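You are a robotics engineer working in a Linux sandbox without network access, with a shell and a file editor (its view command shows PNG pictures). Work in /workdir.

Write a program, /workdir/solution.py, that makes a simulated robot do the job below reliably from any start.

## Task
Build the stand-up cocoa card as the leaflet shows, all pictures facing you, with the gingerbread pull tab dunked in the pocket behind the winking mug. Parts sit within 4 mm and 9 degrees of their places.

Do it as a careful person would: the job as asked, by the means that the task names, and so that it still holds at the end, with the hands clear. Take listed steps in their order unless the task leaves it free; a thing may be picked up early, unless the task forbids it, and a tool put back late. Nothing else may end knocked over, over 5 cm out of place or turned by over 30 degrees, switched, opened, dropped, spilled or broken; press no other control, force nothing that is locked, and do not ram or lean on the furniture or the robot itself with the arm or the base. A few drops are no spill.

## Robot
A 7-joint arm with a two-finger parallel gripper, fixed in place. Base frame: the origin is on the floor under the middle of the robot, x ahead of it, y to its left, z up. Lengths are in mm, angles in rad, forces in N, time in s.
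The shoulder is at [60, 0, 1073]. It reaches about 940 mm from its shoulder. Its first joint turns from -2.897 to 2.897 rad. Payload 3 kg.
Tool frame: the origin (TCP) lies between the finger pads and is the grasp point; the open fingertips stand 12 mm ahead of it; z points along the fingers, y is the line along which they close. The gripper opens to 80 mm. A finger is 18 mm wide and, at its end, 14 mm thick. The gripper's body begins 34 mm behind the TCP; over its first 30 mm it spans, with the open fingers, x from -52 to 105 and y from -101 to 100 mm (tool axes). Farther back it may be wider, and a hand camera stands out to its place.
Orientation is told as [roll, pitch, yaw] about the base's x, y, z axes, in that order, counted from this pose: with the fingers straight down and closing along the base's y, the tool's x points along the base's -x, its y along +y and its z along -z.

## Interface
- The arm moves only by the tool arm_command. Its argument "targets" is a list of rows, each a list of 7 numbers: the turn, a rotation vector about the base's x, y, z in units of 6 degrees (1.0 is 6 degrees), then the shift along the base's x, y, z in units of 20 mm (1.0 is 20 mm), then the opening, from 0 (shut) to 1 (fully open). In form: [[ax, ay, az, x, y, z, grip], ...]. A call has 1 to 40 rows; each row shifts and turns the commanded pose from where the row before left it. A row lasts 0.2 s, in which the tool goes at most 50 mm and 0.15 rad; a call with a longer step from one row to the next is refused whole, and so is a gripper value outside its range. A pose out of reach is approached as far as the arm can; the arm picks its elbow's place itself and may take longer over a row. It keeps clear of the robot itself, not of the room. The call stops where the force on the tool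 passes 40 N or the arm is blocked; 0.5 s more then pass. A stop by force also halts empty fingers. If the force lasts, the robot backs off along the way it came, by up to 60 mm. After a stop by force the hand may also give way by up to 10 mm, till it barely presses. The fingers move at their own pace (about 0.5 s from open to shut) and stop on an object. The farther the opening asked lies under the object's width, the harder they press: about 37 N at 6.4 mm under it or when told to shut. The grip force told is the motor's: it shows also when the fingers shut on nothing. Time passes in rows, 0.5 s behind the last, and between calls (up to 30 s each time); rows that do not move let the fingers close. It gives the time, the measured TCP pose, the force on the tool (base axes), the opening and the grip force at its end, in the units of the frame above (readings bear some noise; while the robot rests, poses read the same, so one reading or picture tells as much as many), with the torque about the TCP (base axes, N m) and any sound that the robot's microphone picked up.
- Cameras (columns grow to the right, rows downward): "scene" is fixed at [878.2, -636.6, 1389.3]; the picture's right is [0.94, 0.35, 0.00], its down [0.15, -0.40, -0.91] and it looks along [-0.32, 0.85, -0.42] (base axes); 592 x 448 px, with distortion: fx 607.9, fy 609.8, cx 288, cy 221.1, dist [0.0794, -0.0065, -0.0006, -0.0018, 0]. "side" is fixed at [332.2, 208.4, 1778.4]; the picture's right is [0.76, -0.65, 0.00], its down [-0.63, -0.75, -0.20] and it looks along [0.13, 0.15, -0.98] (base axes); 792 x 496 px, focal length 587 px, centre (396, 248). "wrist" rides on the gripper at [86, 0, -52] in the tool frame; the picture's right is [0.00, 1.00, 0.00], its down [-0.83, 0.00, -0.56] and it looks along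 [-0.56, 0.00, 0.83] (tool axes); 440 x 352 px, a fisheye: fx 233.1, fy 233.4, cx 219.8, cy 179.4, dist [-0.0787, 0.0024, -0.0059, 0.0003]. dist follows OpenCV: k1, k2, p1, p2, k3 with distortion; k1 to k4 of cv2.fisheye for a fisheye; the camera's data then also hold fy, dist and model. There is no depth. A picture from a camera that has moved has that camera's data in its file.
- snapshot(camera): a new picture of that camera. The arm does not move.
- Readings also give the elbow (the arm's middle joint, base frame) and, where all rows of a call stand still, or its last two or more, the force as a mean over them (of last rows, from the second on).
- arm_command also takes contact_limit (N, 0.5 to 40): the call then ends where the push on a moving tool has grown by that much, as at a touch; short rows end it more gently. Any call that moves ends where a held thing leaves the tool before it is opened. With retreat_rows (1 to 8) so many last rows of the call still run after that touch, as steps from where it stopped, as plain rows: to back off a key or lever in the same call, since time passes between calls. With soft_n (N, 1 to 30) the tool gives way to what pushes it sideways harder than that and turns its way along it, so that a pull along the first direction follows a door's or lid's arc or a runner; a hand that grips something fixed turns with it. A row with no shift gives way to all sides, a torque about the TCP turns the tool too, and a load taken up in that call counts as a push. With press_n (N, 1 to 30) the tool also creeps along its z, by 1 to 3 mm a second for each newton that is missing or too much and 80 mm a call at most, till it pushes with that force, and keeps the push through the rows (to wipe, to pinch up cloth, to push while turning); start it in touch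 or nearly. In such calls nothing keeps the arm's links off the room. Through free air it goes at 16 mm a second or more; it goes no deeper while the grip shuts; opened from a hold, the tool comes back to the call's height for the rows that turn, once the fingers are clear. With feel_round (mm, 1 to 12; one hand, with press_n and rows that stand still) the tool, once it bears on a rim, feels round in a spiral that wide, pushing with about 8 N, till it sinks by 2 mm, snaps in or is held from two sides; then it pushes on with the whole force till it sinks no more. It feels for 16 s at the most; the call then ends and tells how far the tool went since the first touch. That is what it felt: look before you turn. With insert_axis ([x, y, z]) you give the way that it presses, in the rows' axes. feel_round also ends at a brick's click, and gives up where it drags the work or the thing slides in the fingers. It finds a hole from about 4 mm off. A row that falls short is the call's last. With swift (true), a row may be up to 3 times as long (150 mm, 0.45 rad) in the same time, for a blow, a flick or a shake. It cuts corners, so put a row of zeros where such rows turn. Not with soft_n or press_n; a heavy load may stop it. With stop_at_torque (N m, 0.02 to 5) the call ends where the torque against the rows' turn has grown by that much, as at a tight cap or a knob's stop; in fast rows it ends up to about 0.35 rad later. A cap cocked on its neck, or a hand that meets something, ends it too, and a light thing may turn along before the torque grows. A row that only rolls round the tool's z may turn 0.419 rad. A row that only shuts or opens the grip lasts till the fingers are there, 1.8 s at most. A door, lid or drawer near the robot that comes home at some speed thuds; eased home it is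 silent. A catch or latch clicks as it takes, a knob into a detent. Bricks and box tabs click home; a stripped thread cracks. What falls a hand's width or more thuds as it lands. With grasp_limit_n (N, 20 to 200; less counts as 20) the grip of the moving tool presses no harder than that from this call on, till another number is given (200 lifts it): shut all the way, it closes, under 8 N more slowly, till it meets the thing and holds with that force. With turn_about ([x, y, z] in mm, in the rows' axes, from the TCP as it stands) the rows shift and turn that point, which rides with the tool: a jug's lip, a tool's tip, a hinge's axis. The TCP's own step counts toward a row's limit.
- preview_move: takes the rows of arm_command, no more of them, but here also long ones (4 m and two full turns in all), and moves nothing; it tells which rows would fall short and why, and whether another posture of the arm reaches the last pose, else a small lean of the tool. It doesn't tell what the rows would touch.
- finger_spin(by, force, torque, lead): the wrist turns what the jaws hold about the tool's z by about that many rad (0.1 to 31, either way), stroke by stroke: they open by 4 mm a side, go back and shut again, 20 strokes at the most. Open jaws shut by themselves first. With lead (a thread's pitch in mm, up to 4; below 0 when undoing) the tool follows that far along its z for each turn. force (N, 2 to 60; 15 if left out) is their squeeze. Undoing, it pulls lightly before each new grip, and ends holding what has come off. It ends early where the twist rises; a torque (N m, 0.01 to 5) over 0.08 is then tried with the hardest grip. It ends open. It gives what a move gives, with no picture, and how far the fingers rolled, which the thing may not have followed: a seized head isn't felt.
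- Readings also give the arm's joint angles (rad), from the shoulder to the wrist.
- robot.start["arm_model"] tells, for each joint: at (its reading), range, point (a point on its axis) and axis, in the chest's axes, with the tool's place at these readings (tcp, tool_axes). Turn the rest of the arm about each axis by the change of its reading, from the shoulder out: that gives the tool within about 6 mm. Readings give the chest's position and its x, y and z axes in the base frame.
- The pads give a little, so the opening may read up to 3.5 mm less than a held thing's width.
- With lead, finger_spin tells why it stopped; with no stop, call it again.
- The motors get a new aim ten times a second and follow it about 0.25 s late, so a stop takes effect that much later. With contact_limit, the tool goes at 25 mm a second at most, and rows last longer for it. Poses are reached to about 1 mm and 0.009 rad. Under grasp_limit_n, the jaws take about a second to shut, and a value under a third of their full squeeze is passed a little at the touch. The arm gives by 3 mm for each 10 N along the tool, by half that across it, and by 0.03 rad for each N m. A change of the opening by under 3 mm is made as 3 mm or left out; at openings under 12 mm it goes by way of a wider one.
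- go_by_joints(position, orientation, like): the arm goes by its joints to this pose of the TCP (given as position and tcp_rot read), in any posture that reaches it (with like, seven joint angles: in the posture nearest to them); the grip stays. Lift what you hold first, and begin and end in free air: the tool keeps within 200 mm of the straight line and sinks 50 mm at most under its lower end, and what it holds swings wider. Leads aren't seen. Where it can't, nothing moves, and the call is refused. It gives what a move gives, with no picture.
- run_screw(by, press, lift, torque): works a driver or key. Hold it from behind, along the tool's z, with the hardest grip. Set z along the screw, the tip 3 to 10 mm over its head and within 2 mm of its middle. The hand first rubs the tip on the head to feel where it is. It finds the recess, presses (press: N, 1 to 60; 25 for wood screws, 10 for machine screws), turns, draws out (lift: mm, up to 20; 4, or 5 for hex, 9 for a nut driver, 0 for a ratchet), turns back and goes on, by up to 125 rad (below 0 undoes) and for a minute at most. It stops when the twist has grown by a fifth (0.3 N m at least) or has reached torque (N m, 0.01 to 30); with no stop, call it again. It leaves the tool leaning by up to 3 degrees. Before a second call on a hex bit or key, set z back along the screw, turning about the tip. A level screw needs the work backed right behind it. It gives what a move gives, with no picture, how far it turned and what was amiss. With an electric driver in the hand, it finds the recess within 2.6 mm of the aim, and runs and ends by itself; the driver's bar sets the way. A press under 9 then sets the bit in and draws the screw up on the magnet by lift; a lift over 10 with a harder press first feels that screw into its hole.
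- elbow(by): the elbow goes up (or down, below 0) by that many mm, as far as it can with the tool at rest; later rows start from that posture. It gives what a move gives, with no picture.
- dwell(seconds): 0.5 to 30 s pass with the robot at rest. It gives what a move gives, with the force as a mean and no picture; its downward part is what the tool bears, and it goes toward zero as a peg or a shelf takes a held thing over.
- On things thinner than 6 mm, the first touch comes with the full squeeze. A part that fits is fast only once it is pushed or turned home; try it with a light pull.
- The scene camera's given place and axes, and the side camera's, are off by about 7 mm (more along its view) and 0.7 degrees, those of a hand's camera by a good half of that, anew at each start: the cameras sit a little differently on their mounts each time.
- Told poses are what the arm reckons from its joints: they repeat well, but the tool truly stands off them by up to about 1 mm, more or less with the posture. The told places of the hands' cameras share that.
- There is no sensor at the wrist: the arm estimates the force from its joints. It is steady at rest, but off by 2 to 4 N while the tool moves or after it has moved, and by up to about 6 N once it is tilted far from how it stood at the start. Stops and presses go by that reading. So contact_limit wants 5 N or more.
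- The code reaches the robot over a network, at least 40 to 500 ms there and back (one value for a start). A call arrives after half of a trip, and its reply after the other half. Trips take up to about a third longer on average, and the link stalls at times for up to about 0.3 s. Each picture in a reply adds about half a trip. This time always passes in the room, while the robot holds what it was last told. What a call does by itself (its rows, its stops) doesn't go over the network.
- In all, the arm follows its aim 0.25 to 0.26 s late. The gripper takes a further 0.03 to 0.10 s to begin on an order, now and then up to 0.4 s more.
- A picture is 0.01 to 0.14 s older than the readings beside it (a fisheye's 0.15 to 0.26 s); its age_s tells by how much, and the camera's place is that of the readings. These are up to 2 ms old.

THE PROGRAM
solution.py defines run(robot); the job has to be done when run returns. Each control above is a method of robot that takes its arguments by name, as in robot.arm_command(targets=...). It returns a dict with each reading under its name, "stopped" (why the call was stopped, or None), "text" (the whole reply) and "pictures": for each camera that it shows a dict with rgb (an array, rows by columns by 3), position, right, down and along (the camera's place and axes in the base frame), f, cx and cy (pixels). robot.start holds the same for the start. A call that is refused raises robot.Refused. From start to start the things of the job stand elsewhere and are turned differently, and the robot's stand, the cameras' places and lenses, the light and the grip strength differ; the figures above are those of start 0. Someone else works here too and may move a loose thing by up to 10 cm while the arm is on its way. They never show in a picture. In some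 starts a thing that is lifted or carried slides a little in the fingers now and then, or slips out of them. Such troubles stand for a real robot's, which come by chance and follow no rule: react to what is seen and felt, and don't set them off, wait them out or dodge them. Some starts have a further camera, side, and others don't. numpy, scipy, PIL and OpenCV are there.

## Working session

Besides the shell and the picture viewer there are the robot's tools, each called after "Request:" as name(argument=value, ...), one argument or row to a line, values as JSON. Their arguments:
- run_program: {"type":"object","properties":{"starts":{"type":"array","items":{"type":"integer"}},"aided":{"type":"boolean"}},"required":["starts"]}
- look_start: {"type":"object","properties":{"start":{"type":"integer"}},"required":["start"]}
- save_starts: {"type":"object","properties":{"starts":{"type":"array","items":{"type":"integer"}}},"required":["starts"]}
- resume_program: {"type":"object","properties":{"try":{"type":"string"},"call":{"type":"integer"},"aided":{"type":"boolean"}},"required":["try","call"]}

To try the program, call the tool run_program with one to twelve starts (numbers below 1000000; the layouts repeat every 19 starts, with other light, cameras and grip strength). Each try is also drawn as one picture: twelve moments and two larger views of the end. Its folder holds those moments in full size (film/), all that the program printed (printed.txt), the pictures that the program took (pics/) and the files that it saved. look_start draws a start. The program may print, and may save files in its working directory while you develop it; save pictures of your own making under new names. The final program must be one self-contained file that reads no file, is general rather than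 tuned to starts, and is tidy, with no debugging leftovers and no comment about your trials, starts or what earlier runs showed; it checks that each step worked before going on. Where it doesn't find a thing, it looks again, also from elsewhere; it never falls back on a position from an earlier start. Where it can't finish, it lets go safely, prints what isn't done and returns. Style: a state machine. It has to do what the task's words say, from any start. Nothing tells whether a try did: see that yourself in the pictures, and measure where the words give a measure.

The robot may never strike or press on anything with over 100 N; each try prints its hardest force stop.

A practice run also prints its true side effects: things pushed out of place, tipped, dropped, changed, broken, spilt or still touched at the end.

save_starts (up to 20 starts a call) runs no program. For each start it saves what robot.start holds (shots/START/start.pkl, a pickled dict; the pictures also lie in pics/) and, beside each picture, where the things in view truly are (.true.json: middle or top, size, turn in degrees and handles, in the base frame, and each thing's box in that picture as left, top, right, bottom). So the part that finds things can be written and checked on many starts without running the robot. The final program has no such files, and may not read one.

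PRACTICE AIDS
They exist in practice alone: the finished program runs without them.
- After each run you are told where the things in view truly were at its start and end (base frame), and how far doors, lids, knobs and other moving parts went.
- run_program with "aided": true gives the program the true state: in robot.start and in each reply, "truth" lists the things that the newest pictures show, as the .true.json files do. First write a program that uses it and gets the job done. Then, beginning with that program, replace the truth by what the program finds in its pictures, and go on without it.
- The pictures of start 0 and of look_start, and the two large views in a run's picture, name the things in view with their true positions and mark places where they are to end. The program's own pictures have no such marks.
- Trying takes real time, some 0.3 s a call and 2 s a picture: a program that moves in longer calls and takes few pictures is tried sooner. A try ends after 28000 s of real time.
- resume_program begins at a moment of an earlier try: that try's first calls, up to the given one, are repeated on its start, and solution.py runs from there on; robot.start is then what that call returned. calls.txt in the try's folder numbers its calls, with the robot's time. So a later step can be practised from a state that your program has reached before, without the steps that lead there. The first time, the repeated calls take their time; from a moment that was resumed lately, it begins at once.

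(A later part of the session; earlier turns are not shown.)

```bash
cd /workdir && cat src/f_arm.py src/g_plan.py
```

```text
# --------------------------------------------------------------------------------------------
# The arm
# --------------------------------------------------------------------------------------------

class Arm:
    """Moves the tool in straight lines between poses of the base frame."""

    def __init__(self, robot):
        self.robot = robot
        self.reading = robot.start
        self.aim = self.pose
        self.opening = self.width
        self.shoulder = np.add(robot.start["chest position"], robot.start["arm_model"]["point"][1])

    @property
    def pose(self):
        rotation = Rotation.from_euler("xyz", self.reading["tcp_rot"]).as_matrix()
        return pose(self.reading["position"], rotation @ np.diag([-1.0, 1.0, -1.0]))

    @property
    def width(self):
        return self.reading["width"]

    def move(self, target, opening=None, pace=35.0, spin=0.12, rest=0, **options):
        """Goes at pace mm and spin rad a row, then rests for some rows. Tells whether it got there."""
        if opening is not None:
            self.opening = opening
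        swing = Rotation.from_matrix(target[:3, :3] @ self.aim[:3, :3].T).as_rotvec()
        shift = target[:3, 3] - self.aim[:3, 3]
        count = min(int(max(np.linalg.norm(shift) / pace, np.linalg.norm(swing) / spin)) + 1, 40 - rest)
        grip = min(self.opening / 80, 1.0)
        row = np.r_[np.degrees(swing) / 6 / count, shift / 20 / count, grip].tolist()
        self.reading = self.robot.arm_command(targets=[row] * count + [[0] * 6 + [grip]] * rest, **options)
        astray = not options and np.linalg.norm((self.pose - target)[:3, 3]) > 3
        self.aim = self.pose if self.reading["stopped"] or astray else target
        return not self.reading["stopped"]

    def feel_in(self, way):
        """Presses lightly along a way and feels round for an opening."""
        self.move(self.aim, rest=2, press_n=4, feel_round=3, insert_axis=np.asarray(way).tolist())
        self.aim = self.pose

    def set_grip(self, opening, **options):
        self.move(self.aim, opening, rest=3, **options)

    def view(self, camera="wrist"):
        return View(self.robot.snapshot(camera=camera)["pictures"][camera], self.width)

    def slack(self, tool):
        """How many mm short of full stretch the arm is with the tool at this pose."""
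        wrist = apply(tool, (0, 0, -207)) - self.shoulder
        along = wrist @ tool[:3, 2]
        return 719 - np.hypot(np.sqrt(wrist @ wrist - along ** 2) - 88, along)


# --------------------------------------------------------------------------------------------
# Planning grips and ways
# --------------------------------------------------------------------------------------------

@dataclass
class Grip:
    hold: np.ndarray    # the tool's pose in the part's frame
    take_lean: float    # how the part leans as it is drawn out
    put_lean: float     # and as it is put in


@dataclass
class Stroke:
    """A move of the fingertips: they come down at the first of the poses and go through the others."""
    poses: list
    opening: float = 0.0

    @property
    def shift(self):
        return (self.poses[-1] - self.poses[0])[:3, 3]


def taking_opening(part, lean):
    """An opening that goes round the part however it rocks, for a grip at this lean."""
    askew = abs(lean if part.loose is None else lean - part.lean)
    return min(part.thickness + 7 + 2 * (part.height - part.pivot) * np.radians(6 + askew), 80)


class Room:
    """What the hand has to keep clear of, and how far the arm reaches; in the kit's frame."""

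    def __init__(self, arm, kit, parts):
        self.arm, self.kit = arm, kit
        tops = [mesh(np.linspace(left, right, int((right - left) / 6) + 2),
                     np.linspace(front, back, int((back - front) / 6) + 2), [top]).reshape(-1, 3)
                for left, right, front, back, _, top in FIXTURES]
        self.points = np.vstack(tops + [apply(part.pose, part.points()) for part in parts])

    def slack(self, tool):
        return self.arm.slack(self.kit @ tool)

    def reachable(self, tool):
        """The pose, leaned towards the robot about the fingertips if it's too far as it is."""
        for lean in range(0, 31):
            leaned = pose(tool[:3, 3], turn("x", lean) @ tool[:3, :3])
            if self.slack(leaned) > 7:
                break
        return leaned

    def clearance(self, frame, blocks):
        """How far blocks, given in a frame, stay from everything."""
        corners = apply(frame, blocks[:, list(itertools.product((0, 1), (2, 3), (4, 5)))])
        points = apply(invert(frame), self.points)
        for axis in (2, 0, 1):
            points = points[(points[:, axis] > blocks[:, 2 * axis].min() - 13)
                            & (points[:, axis] < blocks[:, 2 * axis + 1].max() + 13)]
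        return min(gap(points, blocks) - 1, (corners[..., 2] - np.minimum(ground(corners), 0)).min(), 12)

    def hand_clearance(self, tool, opening, astride=False):
        """Astride lets something other than the part stand between the fingers."""
        between = [] if astride else [(-9, 9, -opening / 2, opening / 2, -7, 12)]
        return self.clearance(tool, np.vstack([hand_blocks(opening)] + between))

    def way(self, start, end, opening, lowest, part=None, hold=None):
        """Poses to go up to, across to and down to, with the hand and the part that it holds."""
        def clear(tool):
            if part is not None:
                low, high = part.bounds
                block = [low[0], high[0], *part.faces, part.lowest - 6.5, high[1]]
                if self.clearance(tool @ invert(hold), np.array([block])) < 10:
                    return False
            return self.hand_clearance(tool, opening) > 10

        count = int(np.linalg.norm((end - start)[:3, 3]) / 15) + 8
        for height in max(start[2, 3], end[2, 3], lowest) + np.arange(0, 250, 10):
            up, over = (self.reachable(shifted(tool, (0, 0, height - tool[2, 3]))) for tool in (start, end))
            if all(clear(blend(up, over, share)) for share in np.linspace(0, 1, count)):
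                break
        return [up, over, end]

    def plan_grip(self, part, goal):
        """The best grip that takes the part from where it stands to the goal, or None."""
        def strain(tool, opening):
            slack = min(self.slack(tool), self.slack(shifted(tool, (0, 0, part.sunk + 10))))
            clearance = self.hand_clearance(tool, opening, part.rides) if slack > 4 else 0
            if clearance < 1 or not -225 < hand_yaw(tool) < 35:
                return np.inf
            return 3 * (max(14 - slack, 0) / 10) ** 2 + 3 * (max(4.5 - clearance, 0) / 3.5) ** 2

        def best_lean(hold, choices):
            best = np.inf, 0.0
            for cost, lean, where, opening in choices:
                if cost < best[0]:
                    best = min(best, (cost + strain(where @ hold, opening), lean))
            return best

        leans = [((lean / 4) ** 2, lean) for lean in np.arange(part.most_lean + 0.1)]
        puts = [(cost, lean, part.pose_at(goal, lean), part.thickness + 8) for cost, lean in leans]
        if part.loose is not None:
            leans = [((by / 12) ** 2, part.lean + by) for by in (0, 5, -5, 10, -10, 17, -17, 24, -24)
                     if abs(part.lean + by) <= max(abs(part.lean), 12)]
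        takes = [(cost, lean, part.stance(lean), taking_opening(part, lean)) for cost, lean in leans]
        best_cost, best = 14.0, None
        own = part.rim()
        for cost, hold in grip_choices(part):
            if cost >= best_cost:
                break
            if gap(apply(invert(hold), own), hand_blocks(0)[-3:]) < 4:
                continue
            taking, take_lean = best_lean(hold, takes)
            if cost + taking < best_cost:
                putting, put_lean = best_lean(hold, puts)
                if cost + taking + putting < best_cost:
                    best_cost, best = cost + taking + putting, Grip(hold, take_lean, put_lean)
        return best

    def may_stroke(self, tool, opening=0.0):
        """Whether the hand has room and reach at a pose where its fingertips are close to things."""
        blocks = hand_blocks(opening)
        blocks[:2, 5] -= 5
        return self.slack(shifted(tool, 25 * UP)) > 4 and self.clearance(tool, blocks) > 2.5

    def free_length(self, tool, way, most):
        """How far, up to the most, the shut hand can go along a way."""
        lengths = np.linspace(0, most, int(most / 8) + 2)
        free = list(itertools.takewhile(lambda length: self.may_stroke(shifted(tool, way * length)), lengths))
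        return max(free, default=0.0)

    def plan_topple(self, part):
        """A push that lays a steep part down, or else takes it off what it leans on; or None."""
        points = apply(part.pose, part.spread(3))
        high, low = points[:, 2].max() - 7, points[:, 2].min() + 5
        across = unit(part.pose[:3, 1] * (1, 1, 0))
        along = np.cross(across, UP)
        wanted = unit(np.r_[CLEARING, 0] - part.foot) / 2 - (0, 1, 0)
        for axis, level in ((across, high), (along, high), (along, (high + low) / 2), (along, low)):
            band = points[np.abs(points[:, 2] - level - 4) < 6]
            spot = np.r_[band[:, :2].mean(axis=0), level]
            ways = sorted((axis, -axis), key=lambda way: -way @ wanted)
            for way, (_, rotation) in itertools.product(ways, HAND_TURNS):
                if way @ part.pose[:3, 2] > 0.3:
                    continue    # that would only push it against what it leans on
                tool = touching(spot, rotation)
                behind = 5 - ((points[points[:, 2] > level - 2] - spot) @ way).min()
                start = shifted(tool, -way * ((tool[:3, 3] - spot) @ way + np.abs(way @ rotation) @ (9, 14, 4) + behind))
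                length = behind + min(((points - spot) @ way).max() + 14, 50)
                if self.free_length(start, way, length) == length:
                    return Stroke([start, shifted(start, way * length)])
        return None

    def plan_drag(self, part, shift, step=2):
        """A stroke that presses on a lying part and takes it as far along a shift as can be; or None.

        The part isn't drawn against anything that stands higher than it lies by more than the step.
        """
        points = apply(part.pose, part.spread(3))
        things = self.points[self.points[:, 2] > ground(self.points) + 1]
        near = cKDTree(np.vstack([things, (0, 0, 1000)]))

        def slides(way, length):
            moved = points + way * length
            rising = ground(moved) > np.maximum(points[:, 2] + step, ground(points))
            return not rising.any() and near.query(moved)[0].min() > min(near.query(points)[0].min() - 1, 3)

        def gain(way, length):
            return np.linalg.norm(shift) - np.linalg.norm(shift - way * length)

        ways = []
        for way in [unit(shift)] + [turn("z", angle)[:, 0] for angle in range(0, 360, 30)]:
            lengths = np.linspace(0, way @ shift, 30) if way @ shift > 0 else []
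            free = list(itertools.takewhile(lambda length: slides(way, length), lengths))
            ways.append((way, max(free, default=0.0)))
        best_worth, best = min(np.linalg.norm(shift) / 5, 4), None
        for way, most in sorted(ways, key=lambda item: -gain(*item))[:4]:
            for (doubt, spot), (cost, rotation) in itertools.product(pressing_spots(part, way * most), HAND_TURNS):
                if gain(way, most) / (1 + doubt + cost) > best_worth:
                    start = pressing(touching(spot, rotation), points, part.thickness)
                    length = self.free_length(start, way, most)
                    if gain(way, length) / (1 + doubt + cost) > best_worth:
                        best_worth, best = gain(way, length) / (1 + doubt + cost), (start, way * length)
        return best and self.follow_ground(*best, points, part.thickness)

    def follow_ground(self, start, shift, points, thickness):
        """A drag that sinks as the part under it does, and ends soon after that drops off an edge."""
        poses, dropped = [start], 0
        for by in np.linspace(0 * shift, shift, int(np.linalg.norm(shift) / 4) + 2)[1:]:
            level = shifted(start, by + (poses[-1] - start)[2, 3] * UP)
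            tool = pressing(level, points + by, thickness)
            dropped += dropped > 0 or (level - tool)[2, 3] > 3.2
            tool = level if dropped else tool
            if dropped > 3 or not self.may_stroke(tool):
                break
            poses.append(tool)
        bends = np.abs(np.diff([tool[2, 3] for tool in poses], 2)) > 0.05
        return Stroke([start] + list(itertools.compress(poses[1:-1], bends)) + poses[-1:])

    def plan_twist(self, part, shift, angle):
        """A stroke with a finger on each end of a flat part that turns it; or None."""
        low, high = part.bounds
        length, axis = max((high[0] - low[0], 0), (high[1] - part.lowest, 2))
        opening = np.clip(length - 22, 14, 70)
        middle = apply(part.pose, part.middle + (0, np.mean(part.faces), 0)) + UP * (FINGERTIP + part.thickness / 2)
        along = np.degrees(np.arctan2(*part.pose[1::-1, axis])) - 90
        yaws = [yaw for yaw in along + np.arange(-2, 2) * 180 if -215 < yaw < 25]
        twists = [(yaw, np.clip(yaw + by, -215, 25) - yaw, by) for yaw in yaws
                  for by in (angle, angle - np.sign(angle) * 360)]
        for yaw, twist, _ in sorted(twists, key=lambda item: abs(item[2] - item[1]) + abs(item[2]) / 10):
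            poses = [hand_pose(middle + shift * share, yaw=yaw + twist * share) for share in np.linspace(0, 1, 13)]
            if all(self.may_stroke(tool, opening) for tool in poses):
                return Stroke(poses[::4], opening)
        return None


# The ways to hold the hand for a stroke, each with a cost.
HAND_TURNS = sorted(((abs(lean) / 60 + tilt / 60 + (yaw == -180) / 10, hand_pose((0, 0, 0), tilt, lean, yaw)[:3, :3])
                     for yaw in (-90, 0, -180) for lean in (0, 12, 22, 32, -12) for tilt in (0, 20)),
                    key=lambda choice: choice[0])


def pressing(tool, points, thickness):
    """The pose, raised or lowered till the fingertips press a part with these points on the ground."""
    borne = points[points[:, 1] > APRON[2]] - tool[:3, 3]
    corners = FINGERTIPS @ tool[:3, :3].T
    # The unknowns are the two slopes and the height of the part's underside, and the tool's height.
    rows = np.vstack([np.insert(-borne[:, :2], [2, 2], (-1, 0), axis=1), np.insert(corners[:, :2], [2, 2], (1, -1), axis=1)])
    limits = np.r_[-ground(borne + tool[:3, 3]), corners[:, 2] - thickness]
    height = linprog((0, 0, 0, 1), rows, limits, bounds=[(-1, 1), (-1, 1), (-50, 100), (-50, 100)]).fun
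    return shifted(tool, (height - tool[2, 3]) * UP)


def pressing_spots(part, shift):
    """Lists (doubt, point) on a lying part to drag it by: first where it is wide and borne, and trails."""
    own = part.spread(3)
    points = apply(part.pose, own)
    around = np.linalg.norm(own[:, None] - own, axis=2) < 7
    doubts = (2 * (1 - around.sum(axis=1) / around.sum(axis=1).max()) + points @ unit(shift) / 60
              + np.abs(points[:, 2] - ground(points)) / 8 - points[:, 2] / 30)
    doubts[points[:, 1] + min(shift[1], 0) < APRON[2] + 5] = np.inf
    chosen = []
    for k in np.argsort(doubts):
        if doubts[k] < doubts.min() + 1.5 and all(np.linalg.norm(own[k] - own[j]) > 7 for j in chosen):
            chosen.append(k)
    return [(doubts[k] - doubts.min(), points[k]) for k in chosen[:7]]


def grip_choices(part):
    """Lists (cost, tool's pose in the part's frame): first those that hold well and stand straight."""
    low, high = part.bounds
    across = np.linspace(low[0] - 4, high[0] + 4, min(int((high[0] - low[0]) / 3) + 3, 25))
    places = mesh(across, np.arange(high[1] - 15, high[1] + 7, 1.0)).reshape(-1, 2)
    pad = mesh(np.arange(-7.5, 7.6, 1.5), [0], np.arange(-5, 11.1, 1.6)).reshape(-1, 3)
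    choices = []
    for tilt in (0, 6, -6, 12, -12, 18, 24, 30, 36, 43, 50):
        spots = places[:, None] + apply(hand_pose((0, 0, 0), tilt), pad)[:, ::2]
        area, area_if_slid = (2.4 * part.covers(spots + (0, slide), part.pocket).sum(axis=1) for slide in (0, 7))
        costs = (5 * np.maximum(1 - area / 170, 0) + 3 * np.maximum(1 - area_if_slid / 110, 0)
                 + abs(tilt) / 20 + np.abs(places[:, 0]) / 60 + (high[1] - places[:, 1]) / 100)
        tips = places[:, 1] + apply(hand_pose((0, 0, 0), tilt), [(-9, 0, 12), (9, 0, 12)])[:, 2].min()
        fit = (area > 45) & (tips > 5)
        choices += [(cost, hand_pose((u, np.mean(part.faces), z), tilt))
                    for cost, (u, z) in zip(costs[fit], places[fit])]
    return sorted(choices, key=lambda choice: choice[0])
```

```bash
cd /workdir && cat src/e_stray.py dev_drop.py dev_trace.py dev_log.py; sed -n 305,325p src/h_job.py
```

```text
# --------------------------------------------------------------------------------------------
# Finding a part that lies loose, in any pose
# --------------------------------------------------------------------------------------------

def tones(rgb):
    """Colours as (share of red, share of green, logarithm of brightness)."""
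    return np.concatenate([shares(rgb + 4), np.log(rgb.sum(axis=-1, keepdims=True) + 15)], axis=-1)


class Scene:
    """Views round a spot, with how odd each pixel's colour is for what should show there."""
    LOW, BIN, BINS = np.array([0.05, 0.05, 2.5]), np.array([0.01, 0.01, 0.15]), (80, 60, 30)

    def __init__(self, sight, views, standing):
        self.views = views
        self.cameras = [invert(sight.camera(view)) for view in views]
        self.maps = []
        for view in views:
            tone, (zones, free) = tones(view.rgb), self._expected(sight, view, standing)
            usual = np.max([self._usualness(tone, zones == zone, free) for zone in range(5)], axis=0)
            oddness = np.clip(-np.log(usual / 30 + 1e-9), -2, 4)
            self.maps.append(np.dstack([tone, oddness, free]).astype(np.float32) * free[..., None])

    def _usualness(self, tone, zone, free):
        """How common each pixel's tone is in a zone's own colour and its shadows; 0 off the zone."""
        bins = np.clip((tone - self.LOW) // self.BIN, 0, np.subtract(self.BINS, 1)).astype(int)
        counts, sample = np.zeros(self.BINS), zone & free
        if sample.any():
            off = tone[sample] - np.median(tone[sample], axis=0)
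            hue = np.linalg.norm(off[:, :2], axis=1)
            np.add.at(counts, tuple(bins[sample][(hue < 3 * np.median(hue) + 0.01) | (off[:, 2] < -0.3)].T), 1)
        density = gaussian_filter(counts, 0.8) / (counts.sum() + 100) / self.BIN.prod()
        return density[tuple(np.moveaxis(bins, -1, 0))] * cv2.dilate(zone.astype(np.uint8), np.ones((5, 5)))

    @staticmethod
    def _expected(sight, view, standing):
        """Which of (room, table, board, wood, base) each pixel should show, and where nothing hides it."""
        def paint(picture, to_camera, corners, value, margin=0):
            rim = np.vstack([np.linspace(a, b, 12) for a, b in zip(corners, np.roll(corners, -1, axis=0))])
            pixels = [np.round(view.pixels(apply(to_camera, rim))).astype(np.int32)]
            cv2.fillPoly(picture, pixels, value)
            cv2.polylines(picture, pixels, True, value, 2 * margin + 1)

        def paint_blocks(picture, to_camera, blocks, value, margin=0):
            for left, right, front, back, bottom, top in blocks:
                for z in np.linspace(bottom, top, int((top - bottom) / 2) + 2):
                    paint(picture, to_camera, [(left, front, z), (right, front, z), (right, back, z),
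                                               (left, back, z)], value, margin)

        camera = invert(sight.camera(view))
        zones, hid = np.zeros((2,) + view.rgb.shape[:2], np.uint8)
        for zone, blocks in enumerate(([APRON], [BOARD], FIXTURES[len(TIERS):], TIERS), 1):
            paint_blocks(zones, camera, blocks, zone)
        for part in standing:
            for v in part.faces:
                paint(hid, camera @ part.pose, np.insert(np.array(part.outline, float), 1, v, axis=1), 1, 3)
        paint_blocks(hid, invert(sight.eye), hand_blocks(view.opening)[:-1], 1, 3)
        everywhere = mesh(*map(np.arange, zones.shape))[..., ::-1]
        return zones, view.shows(everywhere) & (hid == 0)

    def sample(self, k, points, blur=0):
        """(Tones, oddness, whether free to see) of a view at a two-dimensional array of points."""
        pixels = self.views[k].pixels(apply(self.cameras[k], points)).astype(np.float32)
        found = np.dstack([cv2.remap(np.ascontiguousarray(layers), pixels, None, cv2.INTER_LINEAR)
                           for layers in (self.maps[k][..., :3], self.maps[k][..., 3:])])
        return found[..., :3] / np.maximum(found[..., 4:], 1e-3), found[..., 3], found[..., 4]

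    def odd_spots(self, near, reach, count=3):
        """The middles of the largest lumps of space that look odd from all sides."""
        span = np.arange(-reach, reach + 1, 3)
        cells = mesh(near[0] + span, near[1] + span, np.arange(-10, 100, 3))
        flat = cells.reshape(len(span), -1, 3)
        _, oddness, free = zip(*(self.sample(k, flat) for k in range(len(self.views))))
        agreed = np.clip(np.where(np.array(free) > 0.9, oddness, 4).min(axis=0), 0, 3) * (np.sum(free, axis=0) > 1.9)
        lumps = gaussian_filter(agreed.reshape(cells.shape[:3]) * (cells[..., 2] > ground(cells)), 2.5,
                                mode="constant")
        spots = []
        for _ in range(count):
            spots.append(cells[np.unravel_index(lumps.argmax(), lumps.shape)])
            lumps[np.linalg.norm(cells - spots[-1], axis=-1) < 25] = 0
        return spots


class Looks:
    """How a part looks from its front and its back: tones at points all over it."""

    def __init__(self, part, spacing, strictness):
        points = part.spread(spacing)
        picture = cv2.GaussianBlur(part.face[0], None, max(spacing / 4, 0.4) / GRAIN)
        cells = np.round((np.maximum(points[:, ::2], (-np.inf, 2)) - (part.bounds[0][0], 0)) / GRAIN).astype(int)
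        self.front = tones(picture[cells[:, 0], cells[:, 1]])
        self.plain = np.r_[COLOURS["pale"], np.percentile(self.front[:, 2], 85)]
        self.on_tab = points[:, 2] < 0
        if part.host is None:
            self.front[self.on_tab] = self.plain
        self.points = points - part.middle
        self.tolerance = np.array([0.05, 0.04, 0.35 / strictness])

    def evidence(self, scene, places, rotations):
        """How well the views bear out the part's middle being at each of these poses."""
        points = self.points @ rotations.transpose(0, 2, 1) + places[:, None]
        above = points[..., 2] - ground(points)
        slotted = self.on_tab & (above < -1) & (points[..., 2] > 2) & (rotations[:, 2:, 2] > 0.95)
        total = 0
        for k, camera in enumerate(scene.cameras):
            seen, oddness, free = scene.sample(k, points)
            oddness, free = oddness * ~slotted, free * ~slotted
            way = invert(camera)[:3, 3] - places
            facing = -(way * rotations[:, :, 1]).sum(axis=1) / np.linalg.norm(way, axis=1)
            off = seen - np.where(facing[:, None, None] > 0, self.front, self.plain)
            lighting = (off[..., 2] * free).sum(axis=1) / (free.sum(axis=1) + 1e-3)
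            off[..., 2] -= np.clip(lighting, -0.5, 1.3)[:, None]
            unlike = np.minimum(off ** 2 @ self.tolerance ** -2 / 2, 3)
            total = total + (oddness - unlike * free).mean(axis=1) * (np.abs(facing) + 0.05)
        sunk, afloat = (np.maximum(0.5 - above, 0) * ~slotted).mean(axis=1), np.clip(above.min(axis=1) - 3, 0, 4)
        return total / len(scene.cameras) - sunk - 0.1 * afloat - 0.03 * np.clip(above.mean(axis=1), 0, 5)


def find_loose(scene, part, near, reach):
    """The pose of a loose part within reach of a spot, and the evidence for it."""
    chance = np.random.default_rng(0)

    def refine(looks, places, rotations, keep, spreads, tries=24):
        for spread in spreads:
            moves = chance.normal(size=(len(places), tries, 6)) * spread * chance.random((len(places), tries, 1))
            moves[:, 0] = 0
            swings = Rotation.from_rotvec(moves[..., 3:].reshape(-1, 3) / 20).as_matrix()
            places = (places[:, None] + moves[..., :3]).reshape(-1, 3)
            rotations = swings @ np.repeat(rotations, tries, axis=0)
            scores = looks.evidence(scene, places, rotations)
            best = scores.reshape(-1, tries).argmax(axis=1) + tries * np.arange(len(moves))
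            places, rotations, scores = places[best], rotations[best], scores[best]
        best = np.argsort(-scores)[:keep]
        return places[best], rotations[best], scores[best[0]]

    size = np.sqrt(len(part.spread(1)))
    rough, fine = Looks(part, size / 9, 1.0), Looks(part, size / 24, 1.6)
    starts = []
    for spot in scene.odd_spots(near, reach):
        rotations = Rotation.random(3000, random_state=chance).as_matrix()
        there = chance.choice(rough.points, len(rotations)) * chance.uniform(0, 0.8, (len(rotations), 1))
        places = spot + chance.normal(0, 2, there.shape) - np.einsum("nij,nj->ni", rotations, there)
        best = np.argsort(-rough.evidence(scene, places, rotations))[:30]
        starts.append((places[best], rotations[best]))
    places, rotations, _ = refine(rough, *map(np.concatenate, zip(*starts)), 30, [6, 5, 4, 4, 3, 3])
    places, rotations, _ = refine(rough, places, rotations, 3, [4, 3, 3, 2, 2, 2])
    flips = np.array([np.eye(3)] + [turn(axis, 180) for axis in "xyz"])
    places, rotations = np.repeat(places, 4, axis=0), (rotations[:, None] @ flips).reshape(-1, 3, 3)
    places, rotations, _ = refine(fine, places, rotations, 4, np.geomspace(3, 1, 10))
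    places, rotations, score = refine(fine, places, rotations, 1, np.geomspace(2, 0.3, 16))
    return pose(places[0], rotations[0]) @ pose(-part.middle), score


def find_table_edge(sight, views, u):
    """The v of the table's front edge near this u, or None if the views don't show it."""
    vs, steps = np.arange(BOARD[2] - 110, BOARD[2] - 15, GRAIN), []
    points = mesh(u + np.r_[-70:-30:4, 34:74:4], vs, [BOARD[4]])[:, :, 0]
    for view in views:
        seen = sight.visible(view, points.reshape(-1, 3)).reshape(points.shape[:2])
        slope = gaussian_filter1d(np.log(sight.colours(view, points).sum(axis=2) + 30), 1 / GRAIN, axis=1, order=1)
        steps += [row * clear for row, clear in zip(np.abs(slope) / GRAIN, seen)]
    step = np.percentile(steps, 60, axis=0)
    return vs[0] + GRAIN * summit(step, step.argmax()) if step.max() > 0.04 else None


import random
def _drops():
    carry=Job.carry
    def c(self):
        if 'rng' not in LOG.__dict__:
            LOG.rng=random.Random(int(sum(LOG.start['position'])*10)+SEED);LOG.pick=set(PICK(LOG.rng))
        k=self.parts.index(self.part)
        if k not in LOG.pick: return carry(self)
        LOG.pick.discard(k)
        over=self.home(self.part.sunk+9,self.mouth());h=self.here
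        v=min(h[1,3],-114)
        legs=[abs(h[1,3]-v),abs(h[0,3]-over[0,3]),abs(over[1,3]+114)] if self.part is not self.backdrop else [260]
        LOG.left=LOG.rng.uniform(0.02,0.98)*sum(legs)
        if LOG.rng.random()<ONBASE: LOG.left=sum(legs)-LOG.rng.uniform(0.02,0.5)*legs[-1]
        move=self.arm.move
        def m(target,opening=None,**kw):
            a=self.arm.aim;d=np.linalg.norm((target-a)[:2,3])
            if d<LOG.left: LOG.left-=d;return move(target,opening,**kw)
            n=int(d/35)+1;row=((target-a)[:3,3]/20/n).tolist();j=int(round(LOG.left/d*n));w=(self.part.thickness+8)/80
            self.arm.reading=LOG.arm_command(targets=[[0,0,0]+row+[0.]]*max(j-1,0)+[[0,0,0]+row+[w]]*min(2,n-max(j-1,0)))
            self.arm.aim=self.arm.pose;self.arm.opening=w*80;self.arm.set_grip(w*80+4);raise Slipped
        self.arm.move=m
        try: return carry(self)
        finally: del self.arm.move
    Job.carry=c
    choose=Job.choose
    def ch(self):
        if 'pick' in LOG.__dict__ and not LOG.pick and EARLY: return State.LEAVE
        return choose(self)
    Job.choose=ch
_drops()
_TR=open('trace.txt','w');_pr=print
def print(*a):
    _pr(*a,file=_TR,flush=True)
    if a and str(a[0]).startswith(('Not','LOST','Trace','!')): _pr(*a)
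_K=turn('z',-45)
def _true(job):
    out={}
    T=LOG.truth or []
    if 'O' not in LOG.__dict__:
        S=LOG.start.get('truth')
        if not S: return out
        ref={'gingerbread man cutout':(289.5,-150),'gingerbread girl cutout':(184.6,-150),'speech bubble cutout':(289.5,-85),'folded greeting banner':(249.7,5),'snowflake cup cutout':(-200.6,-150),'dotted mug cutout':(-338.9,-70),'cream topped mug cutout':(-188.5,-70),'marshmallow cup cutout':(-331,-150)}
        LOG.O=np.mean([np.array(t['centre'][:2]+[741])-_K@[*ref[t['name']],0] for t in S if t['name'] in ref],axis=0)
    return [(t['name'],(np.array(t['centre'])-LOG.O)@_K,t['yaw']+45,t['tilt'],np.array(t['foot_top_z'])-741,apply(invert(job.sight.kit),t['centre'])) for t in T]
def _wrap():
    look=Job.look
    def l(self):
        try: v=look(self)
        except Astray: print('! look astray',len(LOG.log)-1,LOG.agr[-1:]);raise
        p=self.part;s=''
        if p is not None and (self.holding or p.foot is not None):
            P=self.held if self.holding else p.pose
            lo,hi=p.bounds;c=apply(P,((lo[0]+hi[0])/2,0,(hi[1]+(0 if p.rides else -9.5))/2))
            key=p.name.replace('left ','').replace('right ','')
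            m=sorted([t for t in _true(self) if key in t[0]],key=lambda t:np.linalg.norm(t[1]-c))
            if m: s='%s true-est %s yaw %.0f tilt %.0f'%('HELD' if self.holding else 'stand',np.round(m[0][5]-c,1),m[0][2],m[0][3])
        LOG.looks.append((len(LOG.log)-1,v.kit,v.drift,self.sight.mount_error,p and p.name,self.holding and self.grip.hold.copy()))
        print('  #%d t%.0f'%(len(LOG.log)-1,self.arm.reading['t']),np.array(LOG.agr[-2:]),np.round(self.here[:3,3],1),s);LOG.agr.clear()
        return v
    Job.look=l
    def after(cls,n,fmt):
        f=getattr(cls,n)
        def w(self,*a,**k):
            r=f(self,*a,**k);t=fmt(self,r,*a,**k)
            if t: print(t)
            return r
        setattr(cls,n,w)
    after(Sight,'_fit',lambda s,r,*a:LOG.agr.append(r))
    after(Job,'note_lean',lambda s,r,v,p:'     lean %s %.1f'%(p.name,p.lean))
    fl=find_loose
    def f(sc,p,near,reach):
        P,e=fl(sc,p,near,reach);c=apply(P,p.middle);key=p.name.replace('left ','').replace('right ','')
        m=sorted([t for t in _true(LOG.job) if key in t[0]],key=lambda t:np.linalg.norm(t[5]-c))
        print('FOUND #%d %.2f'%(len(LOG.log)-1,e),np.round(c),'up',P[:3,2],'face',-P[:3,1],*([np.round(m[0][5]-c,1),'yaw %.0f tilt %.0f'%((m[0][2]+180)%360-180,m[0][3])] if m else []))
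        LOG.found.append((len(LOG.log)-1,p.name,P,e,near,[(q.name,q.foot,q.lean,q.loose,q.face) for q in LOG.job.parts]));return P,e
    globals()['find_loose']=f
    after(Job,'stroke',lambda s,r,k,press:'STROKE %s at %s by %s twist %.0f yaw %.0f lean %.0f edge %s'%('press' if press else 'push',np.round(k.poses[0][:3,3]),np.round(k.shift),hand_yaw(k.poses[-1])-hand_yaw(k.poses[0]),hand_yaw(k.poses[0]),np.degrees(np.arcsin(k.poses[0][1,2])),s.table_edge and round(s.table_edge,1)))
    after(Job,'steady',lambda s,r,p,l:'   steady %s %s'%(p.name,l))
    after(Job,'go',lambda s,r,t,o=None,**k:(s.holding and k.get('contact_limit') and s.goal is not None and abs(s.here[0,3])<130) and '     push left %.1f %s at %s'%(s.left,'' if r else 'STOP',np.round(apply(s.held,(0,0,s.part.lowest))-s.goal,1)[:2]) or (not r and not s.holding and k.get('contact_limit')!=5 and '! stopped #%d %s'%(len(LOG.log)-1,s.arm.reading['stopped'][:90])))
    after(Arm,'feel_in',lambda s,r,w:'     feel left %.1f %s'%(LOG.job.left,(s.reading['stopped'] or 'None')[17:70]))
    mf=match_face
    def m(S,v,p,b,**k):
        r=mf(S,v,p,b,**k);print('     face',p.name,r[0],'%.2f'%r[1]);return r
    globals()['match_face']=m
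    step=Job.step
    def st(self,s):
        LOG.job=self
        r=step(self,s);g=self.grip
        if s is State.TAKE and g: print('TOOK',self.part.name,np.round(g.hold[:3,3],1),'tilt %.0f'%np.degrees(np.arctan2(g.hold[2,0],g.hold[0,0])),g.take_lean,g.put_lean,'w',self.arm.width,self.arm.reading['finger_force'])
        if s is State.SURVEY: print([round(float(p.foot[0]),1) for p in self.parts if p.foot is not None],self.sight.mount_error)
        if s is State.SCOOP and self.holding: print('SCOOPED',np.round(g.hold[:3,3],1),g.hold[:3,2],'w',self.arm.width)
        if r.name in('GIVE_UP','LOCATE','HALT','SCOOP') or r is s or (r.name=='SEARCH' and s.name not in('SLIDE','TOPPLE')) or (r.name=='TAKE' and s.name!='CHOOSE'): print('! #%d'%(len(LOG.log)-1),self.part and self.part.name,s.name,'->',r.name,np.round(self.here[:3,3]))
        return r
    Job.step=st
    leave=Job.leave
    def lv(self):
        r=leave(self)
        if LOG.start.get('truth'):
            self.arm.view('scene')
            B=([t[1]*(1,1,0) for t in _true(self) if 'base' in t[0]]+[0])[0]
            for t in _true(self): print('END %-16s'%t[0][:16],np.round(t[1]-B,1),*t[2:5])
        return r
    Job.leave=lv
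_wrap()
import pickle as _pickle, traceback as _tb
np.set_printoptions(precision=2,suppress=True,linewidth=200)
class _Log:
    def __init__(s,robot):
        s._r=robot;s.looks=[];s.found=[];s.agr=[];s.Refused=robot.Refused;s.start=robot.start;s.log=[('start',{},s._pack(robot.start))];s.truth=robot.start.get('truth')
    def _pack(s,r):
        r=dict(r)
        if r.get('pictures'): r['pictures']={k:dict(p,rgb=cv2.imencode('.png',np.asarray(p['rgb'],np.uint8))[1].tobytes()) for k,p in r['pictures'].items()}
        return r
    def __getattr__(s,n):
        f=getattr(s._r,n)
        def g(**k):
            r=f(**k);s.log.append((n,k,s._pack(r)))
            if 'truth' in r and n=='snapshot': s.truth=r['truth']
            return r
        return g
_run=run
def run(robot):
    global LOG
    LOG=r=_Log(robot)
    try: _run(r)
    except Exception: print(_tb.format_exc())
    S=r.job.sight;_pickle.dump((S.kit,S.mount,S.mount_error,r.looks),open('cal.pkl','wb'))
    _pickle.dump(r.found,open('found.pkl','wb'))
    _pickle.dump(r.log,open('log.pkl','wb'))

    # ---- states --------------------------------------------------------------------------

    def locate(self):
        """Finds the kit roughly in wide views, then well from above."""
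        sight, arm, first = self.sight, self.arm, not self.overviews
        before = self.attempt("finding the kit", 8)
        if before:
            up = shifted(arm.aim, (0, 0, max(arm.robot.start["position"][2] - arm.aim[2, 3], 0)))
            arm.move(up, pace=10)
            arm.move(pose(arm.shoulder) @ pose(rotation=turn("z", 12 * (-1) ** before))
                     @ pose(-arm.shoulder) @ up, rest=1)
        views = [arm.view(camera) for camera in arm.robot.start["pictures"]]
        sight.kit, _ = search_board(views, [view.told for view in views], (400, 0), 900,
                                    np.arange(600, 901, 20), np.arange(-180, 180, 5), 10)
        self.trim, self.drift, views = np.eye(4), np.zeros(6), []
        for position, yaw in (((-190, -70, 230), -90), ((190, -90, 230), -90), ((-40, -70, 230), 0)):
            self.go(hand_pose(position, yaw=yaw), None if self.holding else 80 if yaw else 22, rest=1)
            views.append(arm.view())
        if first:
            sight.find_fingers(views)
```

Request:
run_program(
  starts=[2,10],
  aided=true,
)

```text
start 2: the program ran to its end; ended at 1133 s after 604 calls; force stops 1, the hardest at 40 N; side effects: none; picture: runs/028_start2/film.png
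truly, at the start (base frame, mm): gingerbread man cutout middle [728.0, 134.0, 764.0], turned -45.0 degrees; tree biscuit cutout middle [701.0, 254.0, 767.0], turned -45.0 degrees; gingerbread girl cutout middle [654.0, 209.0, 766.0], turned -45.0 degrees; candy cane cutout middle [808.0, 147.0, 773.0], turned -45.0 degrees; snowflake cup cutout middle [382.0, 481.0, 770.0], turned -45.0 degrees; marshmallow cup cutout middle [289.0, 573.0, 770.0], turned -45.0 degrees; candy cane cutout middle [689.0, 174.0, 773.0], turned -45.0 degrees; cream topped mug cutout middle [447.0, 529.0, 777.0], turned -45.0 degrees; dotted mug cutout middle [340.0, 636.0, 773.0], turned -45.0 degrees; winking mug cutout middle [398.0, 584.0, 773.0], turned -45.0 degrees; speech bubble cutout middle [774.0, 180.0, 784.0], turned -45.0 degrees; gingerbread pull tab middle [735.0, 216.0, 784.0], turned -45.0 degrees; snowflake backdrop middle [468.0, 652.0, 795.0], turned -45.0 degrees; folded greeting banner middle [810.0, 272.0, 773.0], turned -45.0 degrees
truly, at the end (base frame, mm): gingerbread man cutout middle [551.0, 469.0, 765.0], turned -45.0 degrees; tree biscuit cutout middle [600.0, 420.0, 768.0], turned -45.0 degrees; gingerbread girl cutout middle [649.0, 370.0, 767.0], turned -45.0 degrees; candy cane cutout middle [808.0, 147.0, 773.0], turned -45.0 degrees; snowflake cup cutout middle [586.0, 471.0, 785.0], turned -45.0 degrees; marshmallow cup cutout middle [289.0, 573.0, 770.0], turned -45.0 degrees; candy cane cutout middle [689.0, 174.0, 773.0], turned -45.0 degrees; cream topped mug cutout middle [447.0, 529.0, 777.0], turned -45.0 degrees; dotted mug cutout middle [340.0, 636.0, 773.0], turned -45.0 degrees; winking mug cutout middle [398.0, 584.0, 773.0], turned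 -45.0 degrees; speech bubble cutout middle [774.0, 180.0, 784.0], turned -45.0 degrees; gingerbread pull tab middle [734.0, 215.0, 784.0], turned -45.0 degrees; snowflake backdrop middle [473.0, 657.0, 795.0], turned -45.0 degrees; folded greeting banner middle [810.0, 272.0, 773.0], turned -45.0 degrees; green project board middle [601.0, 417.0, 755.0], turned -45.0 degrees; stepped card base middle [628.0, 445.0, 762.0], turned -45.0 degrees
! #52 gingerbread man CARRY -> SEARCH [ 168. -180.   77.]
! #61 gingerbread man SEARCH -> SEARCH [ 145. -178.  100.]
! #118 gingerbread man SEARCH -> SCOOP [ 200. -215.  100.]
! #157 tree biscuit CARRY -> SEARCH [  -5. -114.  112.]
! #166 tree biscuit SEARCH -> SEARCH [ -26. -113.  105.]
! stopped #196 stopped in row 5: the force on the tool changed by as much as was asked; the commanded pos
! #323 tree biscuit SEARCH -> SCOOP [ -20. -214.  105.]
! #365 gingerbread girl CARRY -> SEARCH [ 69. -63.  81.]
! stopped #395 stopped in row 9: the force on the tool passed its limit at 40 N (the readings are from af
! #501 gingerbread girl SEARCH -> SCOOP [  25. -214.  102.]
! #541 snowflake cup CARRY -> SEARCH [-134. -150.   79.]
! #568 snowflake cup SEARCH -> SEARCH [-281. -149.  125.]
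! #576 snowflake cup SEARCH -> TAKE [-153. -150.  125.]

start 10: the program ran to its end; ended at 1116 s after 578 calls; force stops 5, the hardest at 47 N; side effects: none; picture: runs/028_start10/film.png
truly, at the start (base frame, mm): gingerbread man cutout middle [622.0, 99.0, 764.0], turned -45.0 degrees; tree biscuit cutout middle [595.0, 218.0, 767.0], turned -45.0 degrees; gingerbread girl cutout middle [548.0, 173.0, 766.0], turned -45.0 degrees; candy cane cutout middle [702.0, 111.0, 773.0], turned -45.0 degrees; snowflake cup cutout middle [275.0, 446.0, 770.0], turned -45.0 degrees; marshmallow cup cutout middle [183.0, 538.0, 770.0], turned -45.0 degrees; candy cane cutout middle [583.0, 138.0, 773.0], turned -45.0 degrees; cream topped mug cutout middle [340.0, 494.0, 777.0], turned -45.0 degrees; dotted mug cutout middle [234.0, 600.0, 773.0], turned -45.0 degrees; winking mug cutout middle [292.0, 549.0, 773.0], turned -45.0 degrees; speech bubble cutout middle [668.0, 145.0, 784.0], turned -45.0 degrees; gingerbread pull tab middle [629.0, 181.0, 784.0], turned -45.0 degrees; snowflake backdrop middle [362.0, 617.0, 795.0], turned -45.0 degrees; folded greeting banner middle [704.0, 237.0, 773.0], turned -45.0 degrees
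truly, at the end (base frame, mm): gingerbread man cutout middle [444.0, 433.0, 765.0], turned -45.0 degrees; tree biscuit cutout middle [494.0, 385.0, 768.0], turned -45.0 degrees; gingerbread girl cutout middle [543.0, 335.0, 767.0], turned -45.0 degrees; candy cane cutout middle [702.0, 111.0, 773.0], turned -45.0 degrees; snowflake cup cutout middle [479.0, 437.0, 785.0], turned -45.0 degrees; marshmallow cup cutout middle [183.0, 538.0, 770.0], turned -45.0 degrees; candy cane cutout middle [583.0, 138.0, 773.0], turned -45.0 degrees; cream topped mug cutout middle [340.0, 494.0, 777.0], turned -45.0 degrees; dotted mug cutout middle [234.0, 600.0, 773.0], turned -45.0 degrees; winking mug cutout middle [292.0, 549.0, 773.0], turned -45.0 degrees; speech bubble cutout middle [668.0, 145.0, 784.0], turned -45.0 degrees; gingerbread pull tab middle [628.0, 180.0, 784.0], turned -45.0 degrees; snowflake backdrop middle [367.0, 622.0, 795.0], turned -45.0 degrees; folded greeting banner middle [703.0, 237.0, 773.0], turned -45.0 degrees; green project board middle [495.0, 382.0, 755.0], turned -45.0 degrees; stepped card base middle [522.0, 410.0, 762.0], turned -45.0 degrees
! #54 gingerbread man CARRY -> SEARCH [ -72. -114.   76.]
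! stopped #68 stopped in row 13: the force on the tool passed its limit at 40 N (the readings are from a
! stopped #83 stopped in row 23: the force on the tool passed its limit at 40 N (the readings are from a
! stopped #129 stopped in row 1: the force on the tool passed its limit at 40 N (the readings are from af
! stopped #144 stopped in row 10: the force on the tool changed by as much as was asked; the commanded po
! #154 gingerbread man SEARCH -> SCOOP [  68. -214.   99.]
! #190 tree biscuit CARRY -> SEARCH [ 135. -177.  112.]
! #199 tree biscuit SEARCH -> SEARCH [ 115. -175.  105.]
! stopped #213 stopped in row 2: the force on the tool passed its limit at 47 N (the readings are from af
! #254 tree biscuit SEARCH -> SCOOP [ 206. -213.  106.]
! #299 gingerbread girl CARRY -> SEARCH [ 68. -63.  81.]
! #308 gingerbread girl SEARCH -> SEARCH [ 47. -63. 131.]
! #317 gingerbread girl SEARCH -> TAKE [  88. -113.  110.]
! #354 snowflake cup CARRY -> SEARCH [-135. -150.   78.]
! stopped #401 stopped in row 17: the force on the tool changed by as much as was asked; the commanded po
! #551 snowflake cup SEARCH -> SCOOP [  26. -214.  111.]
```

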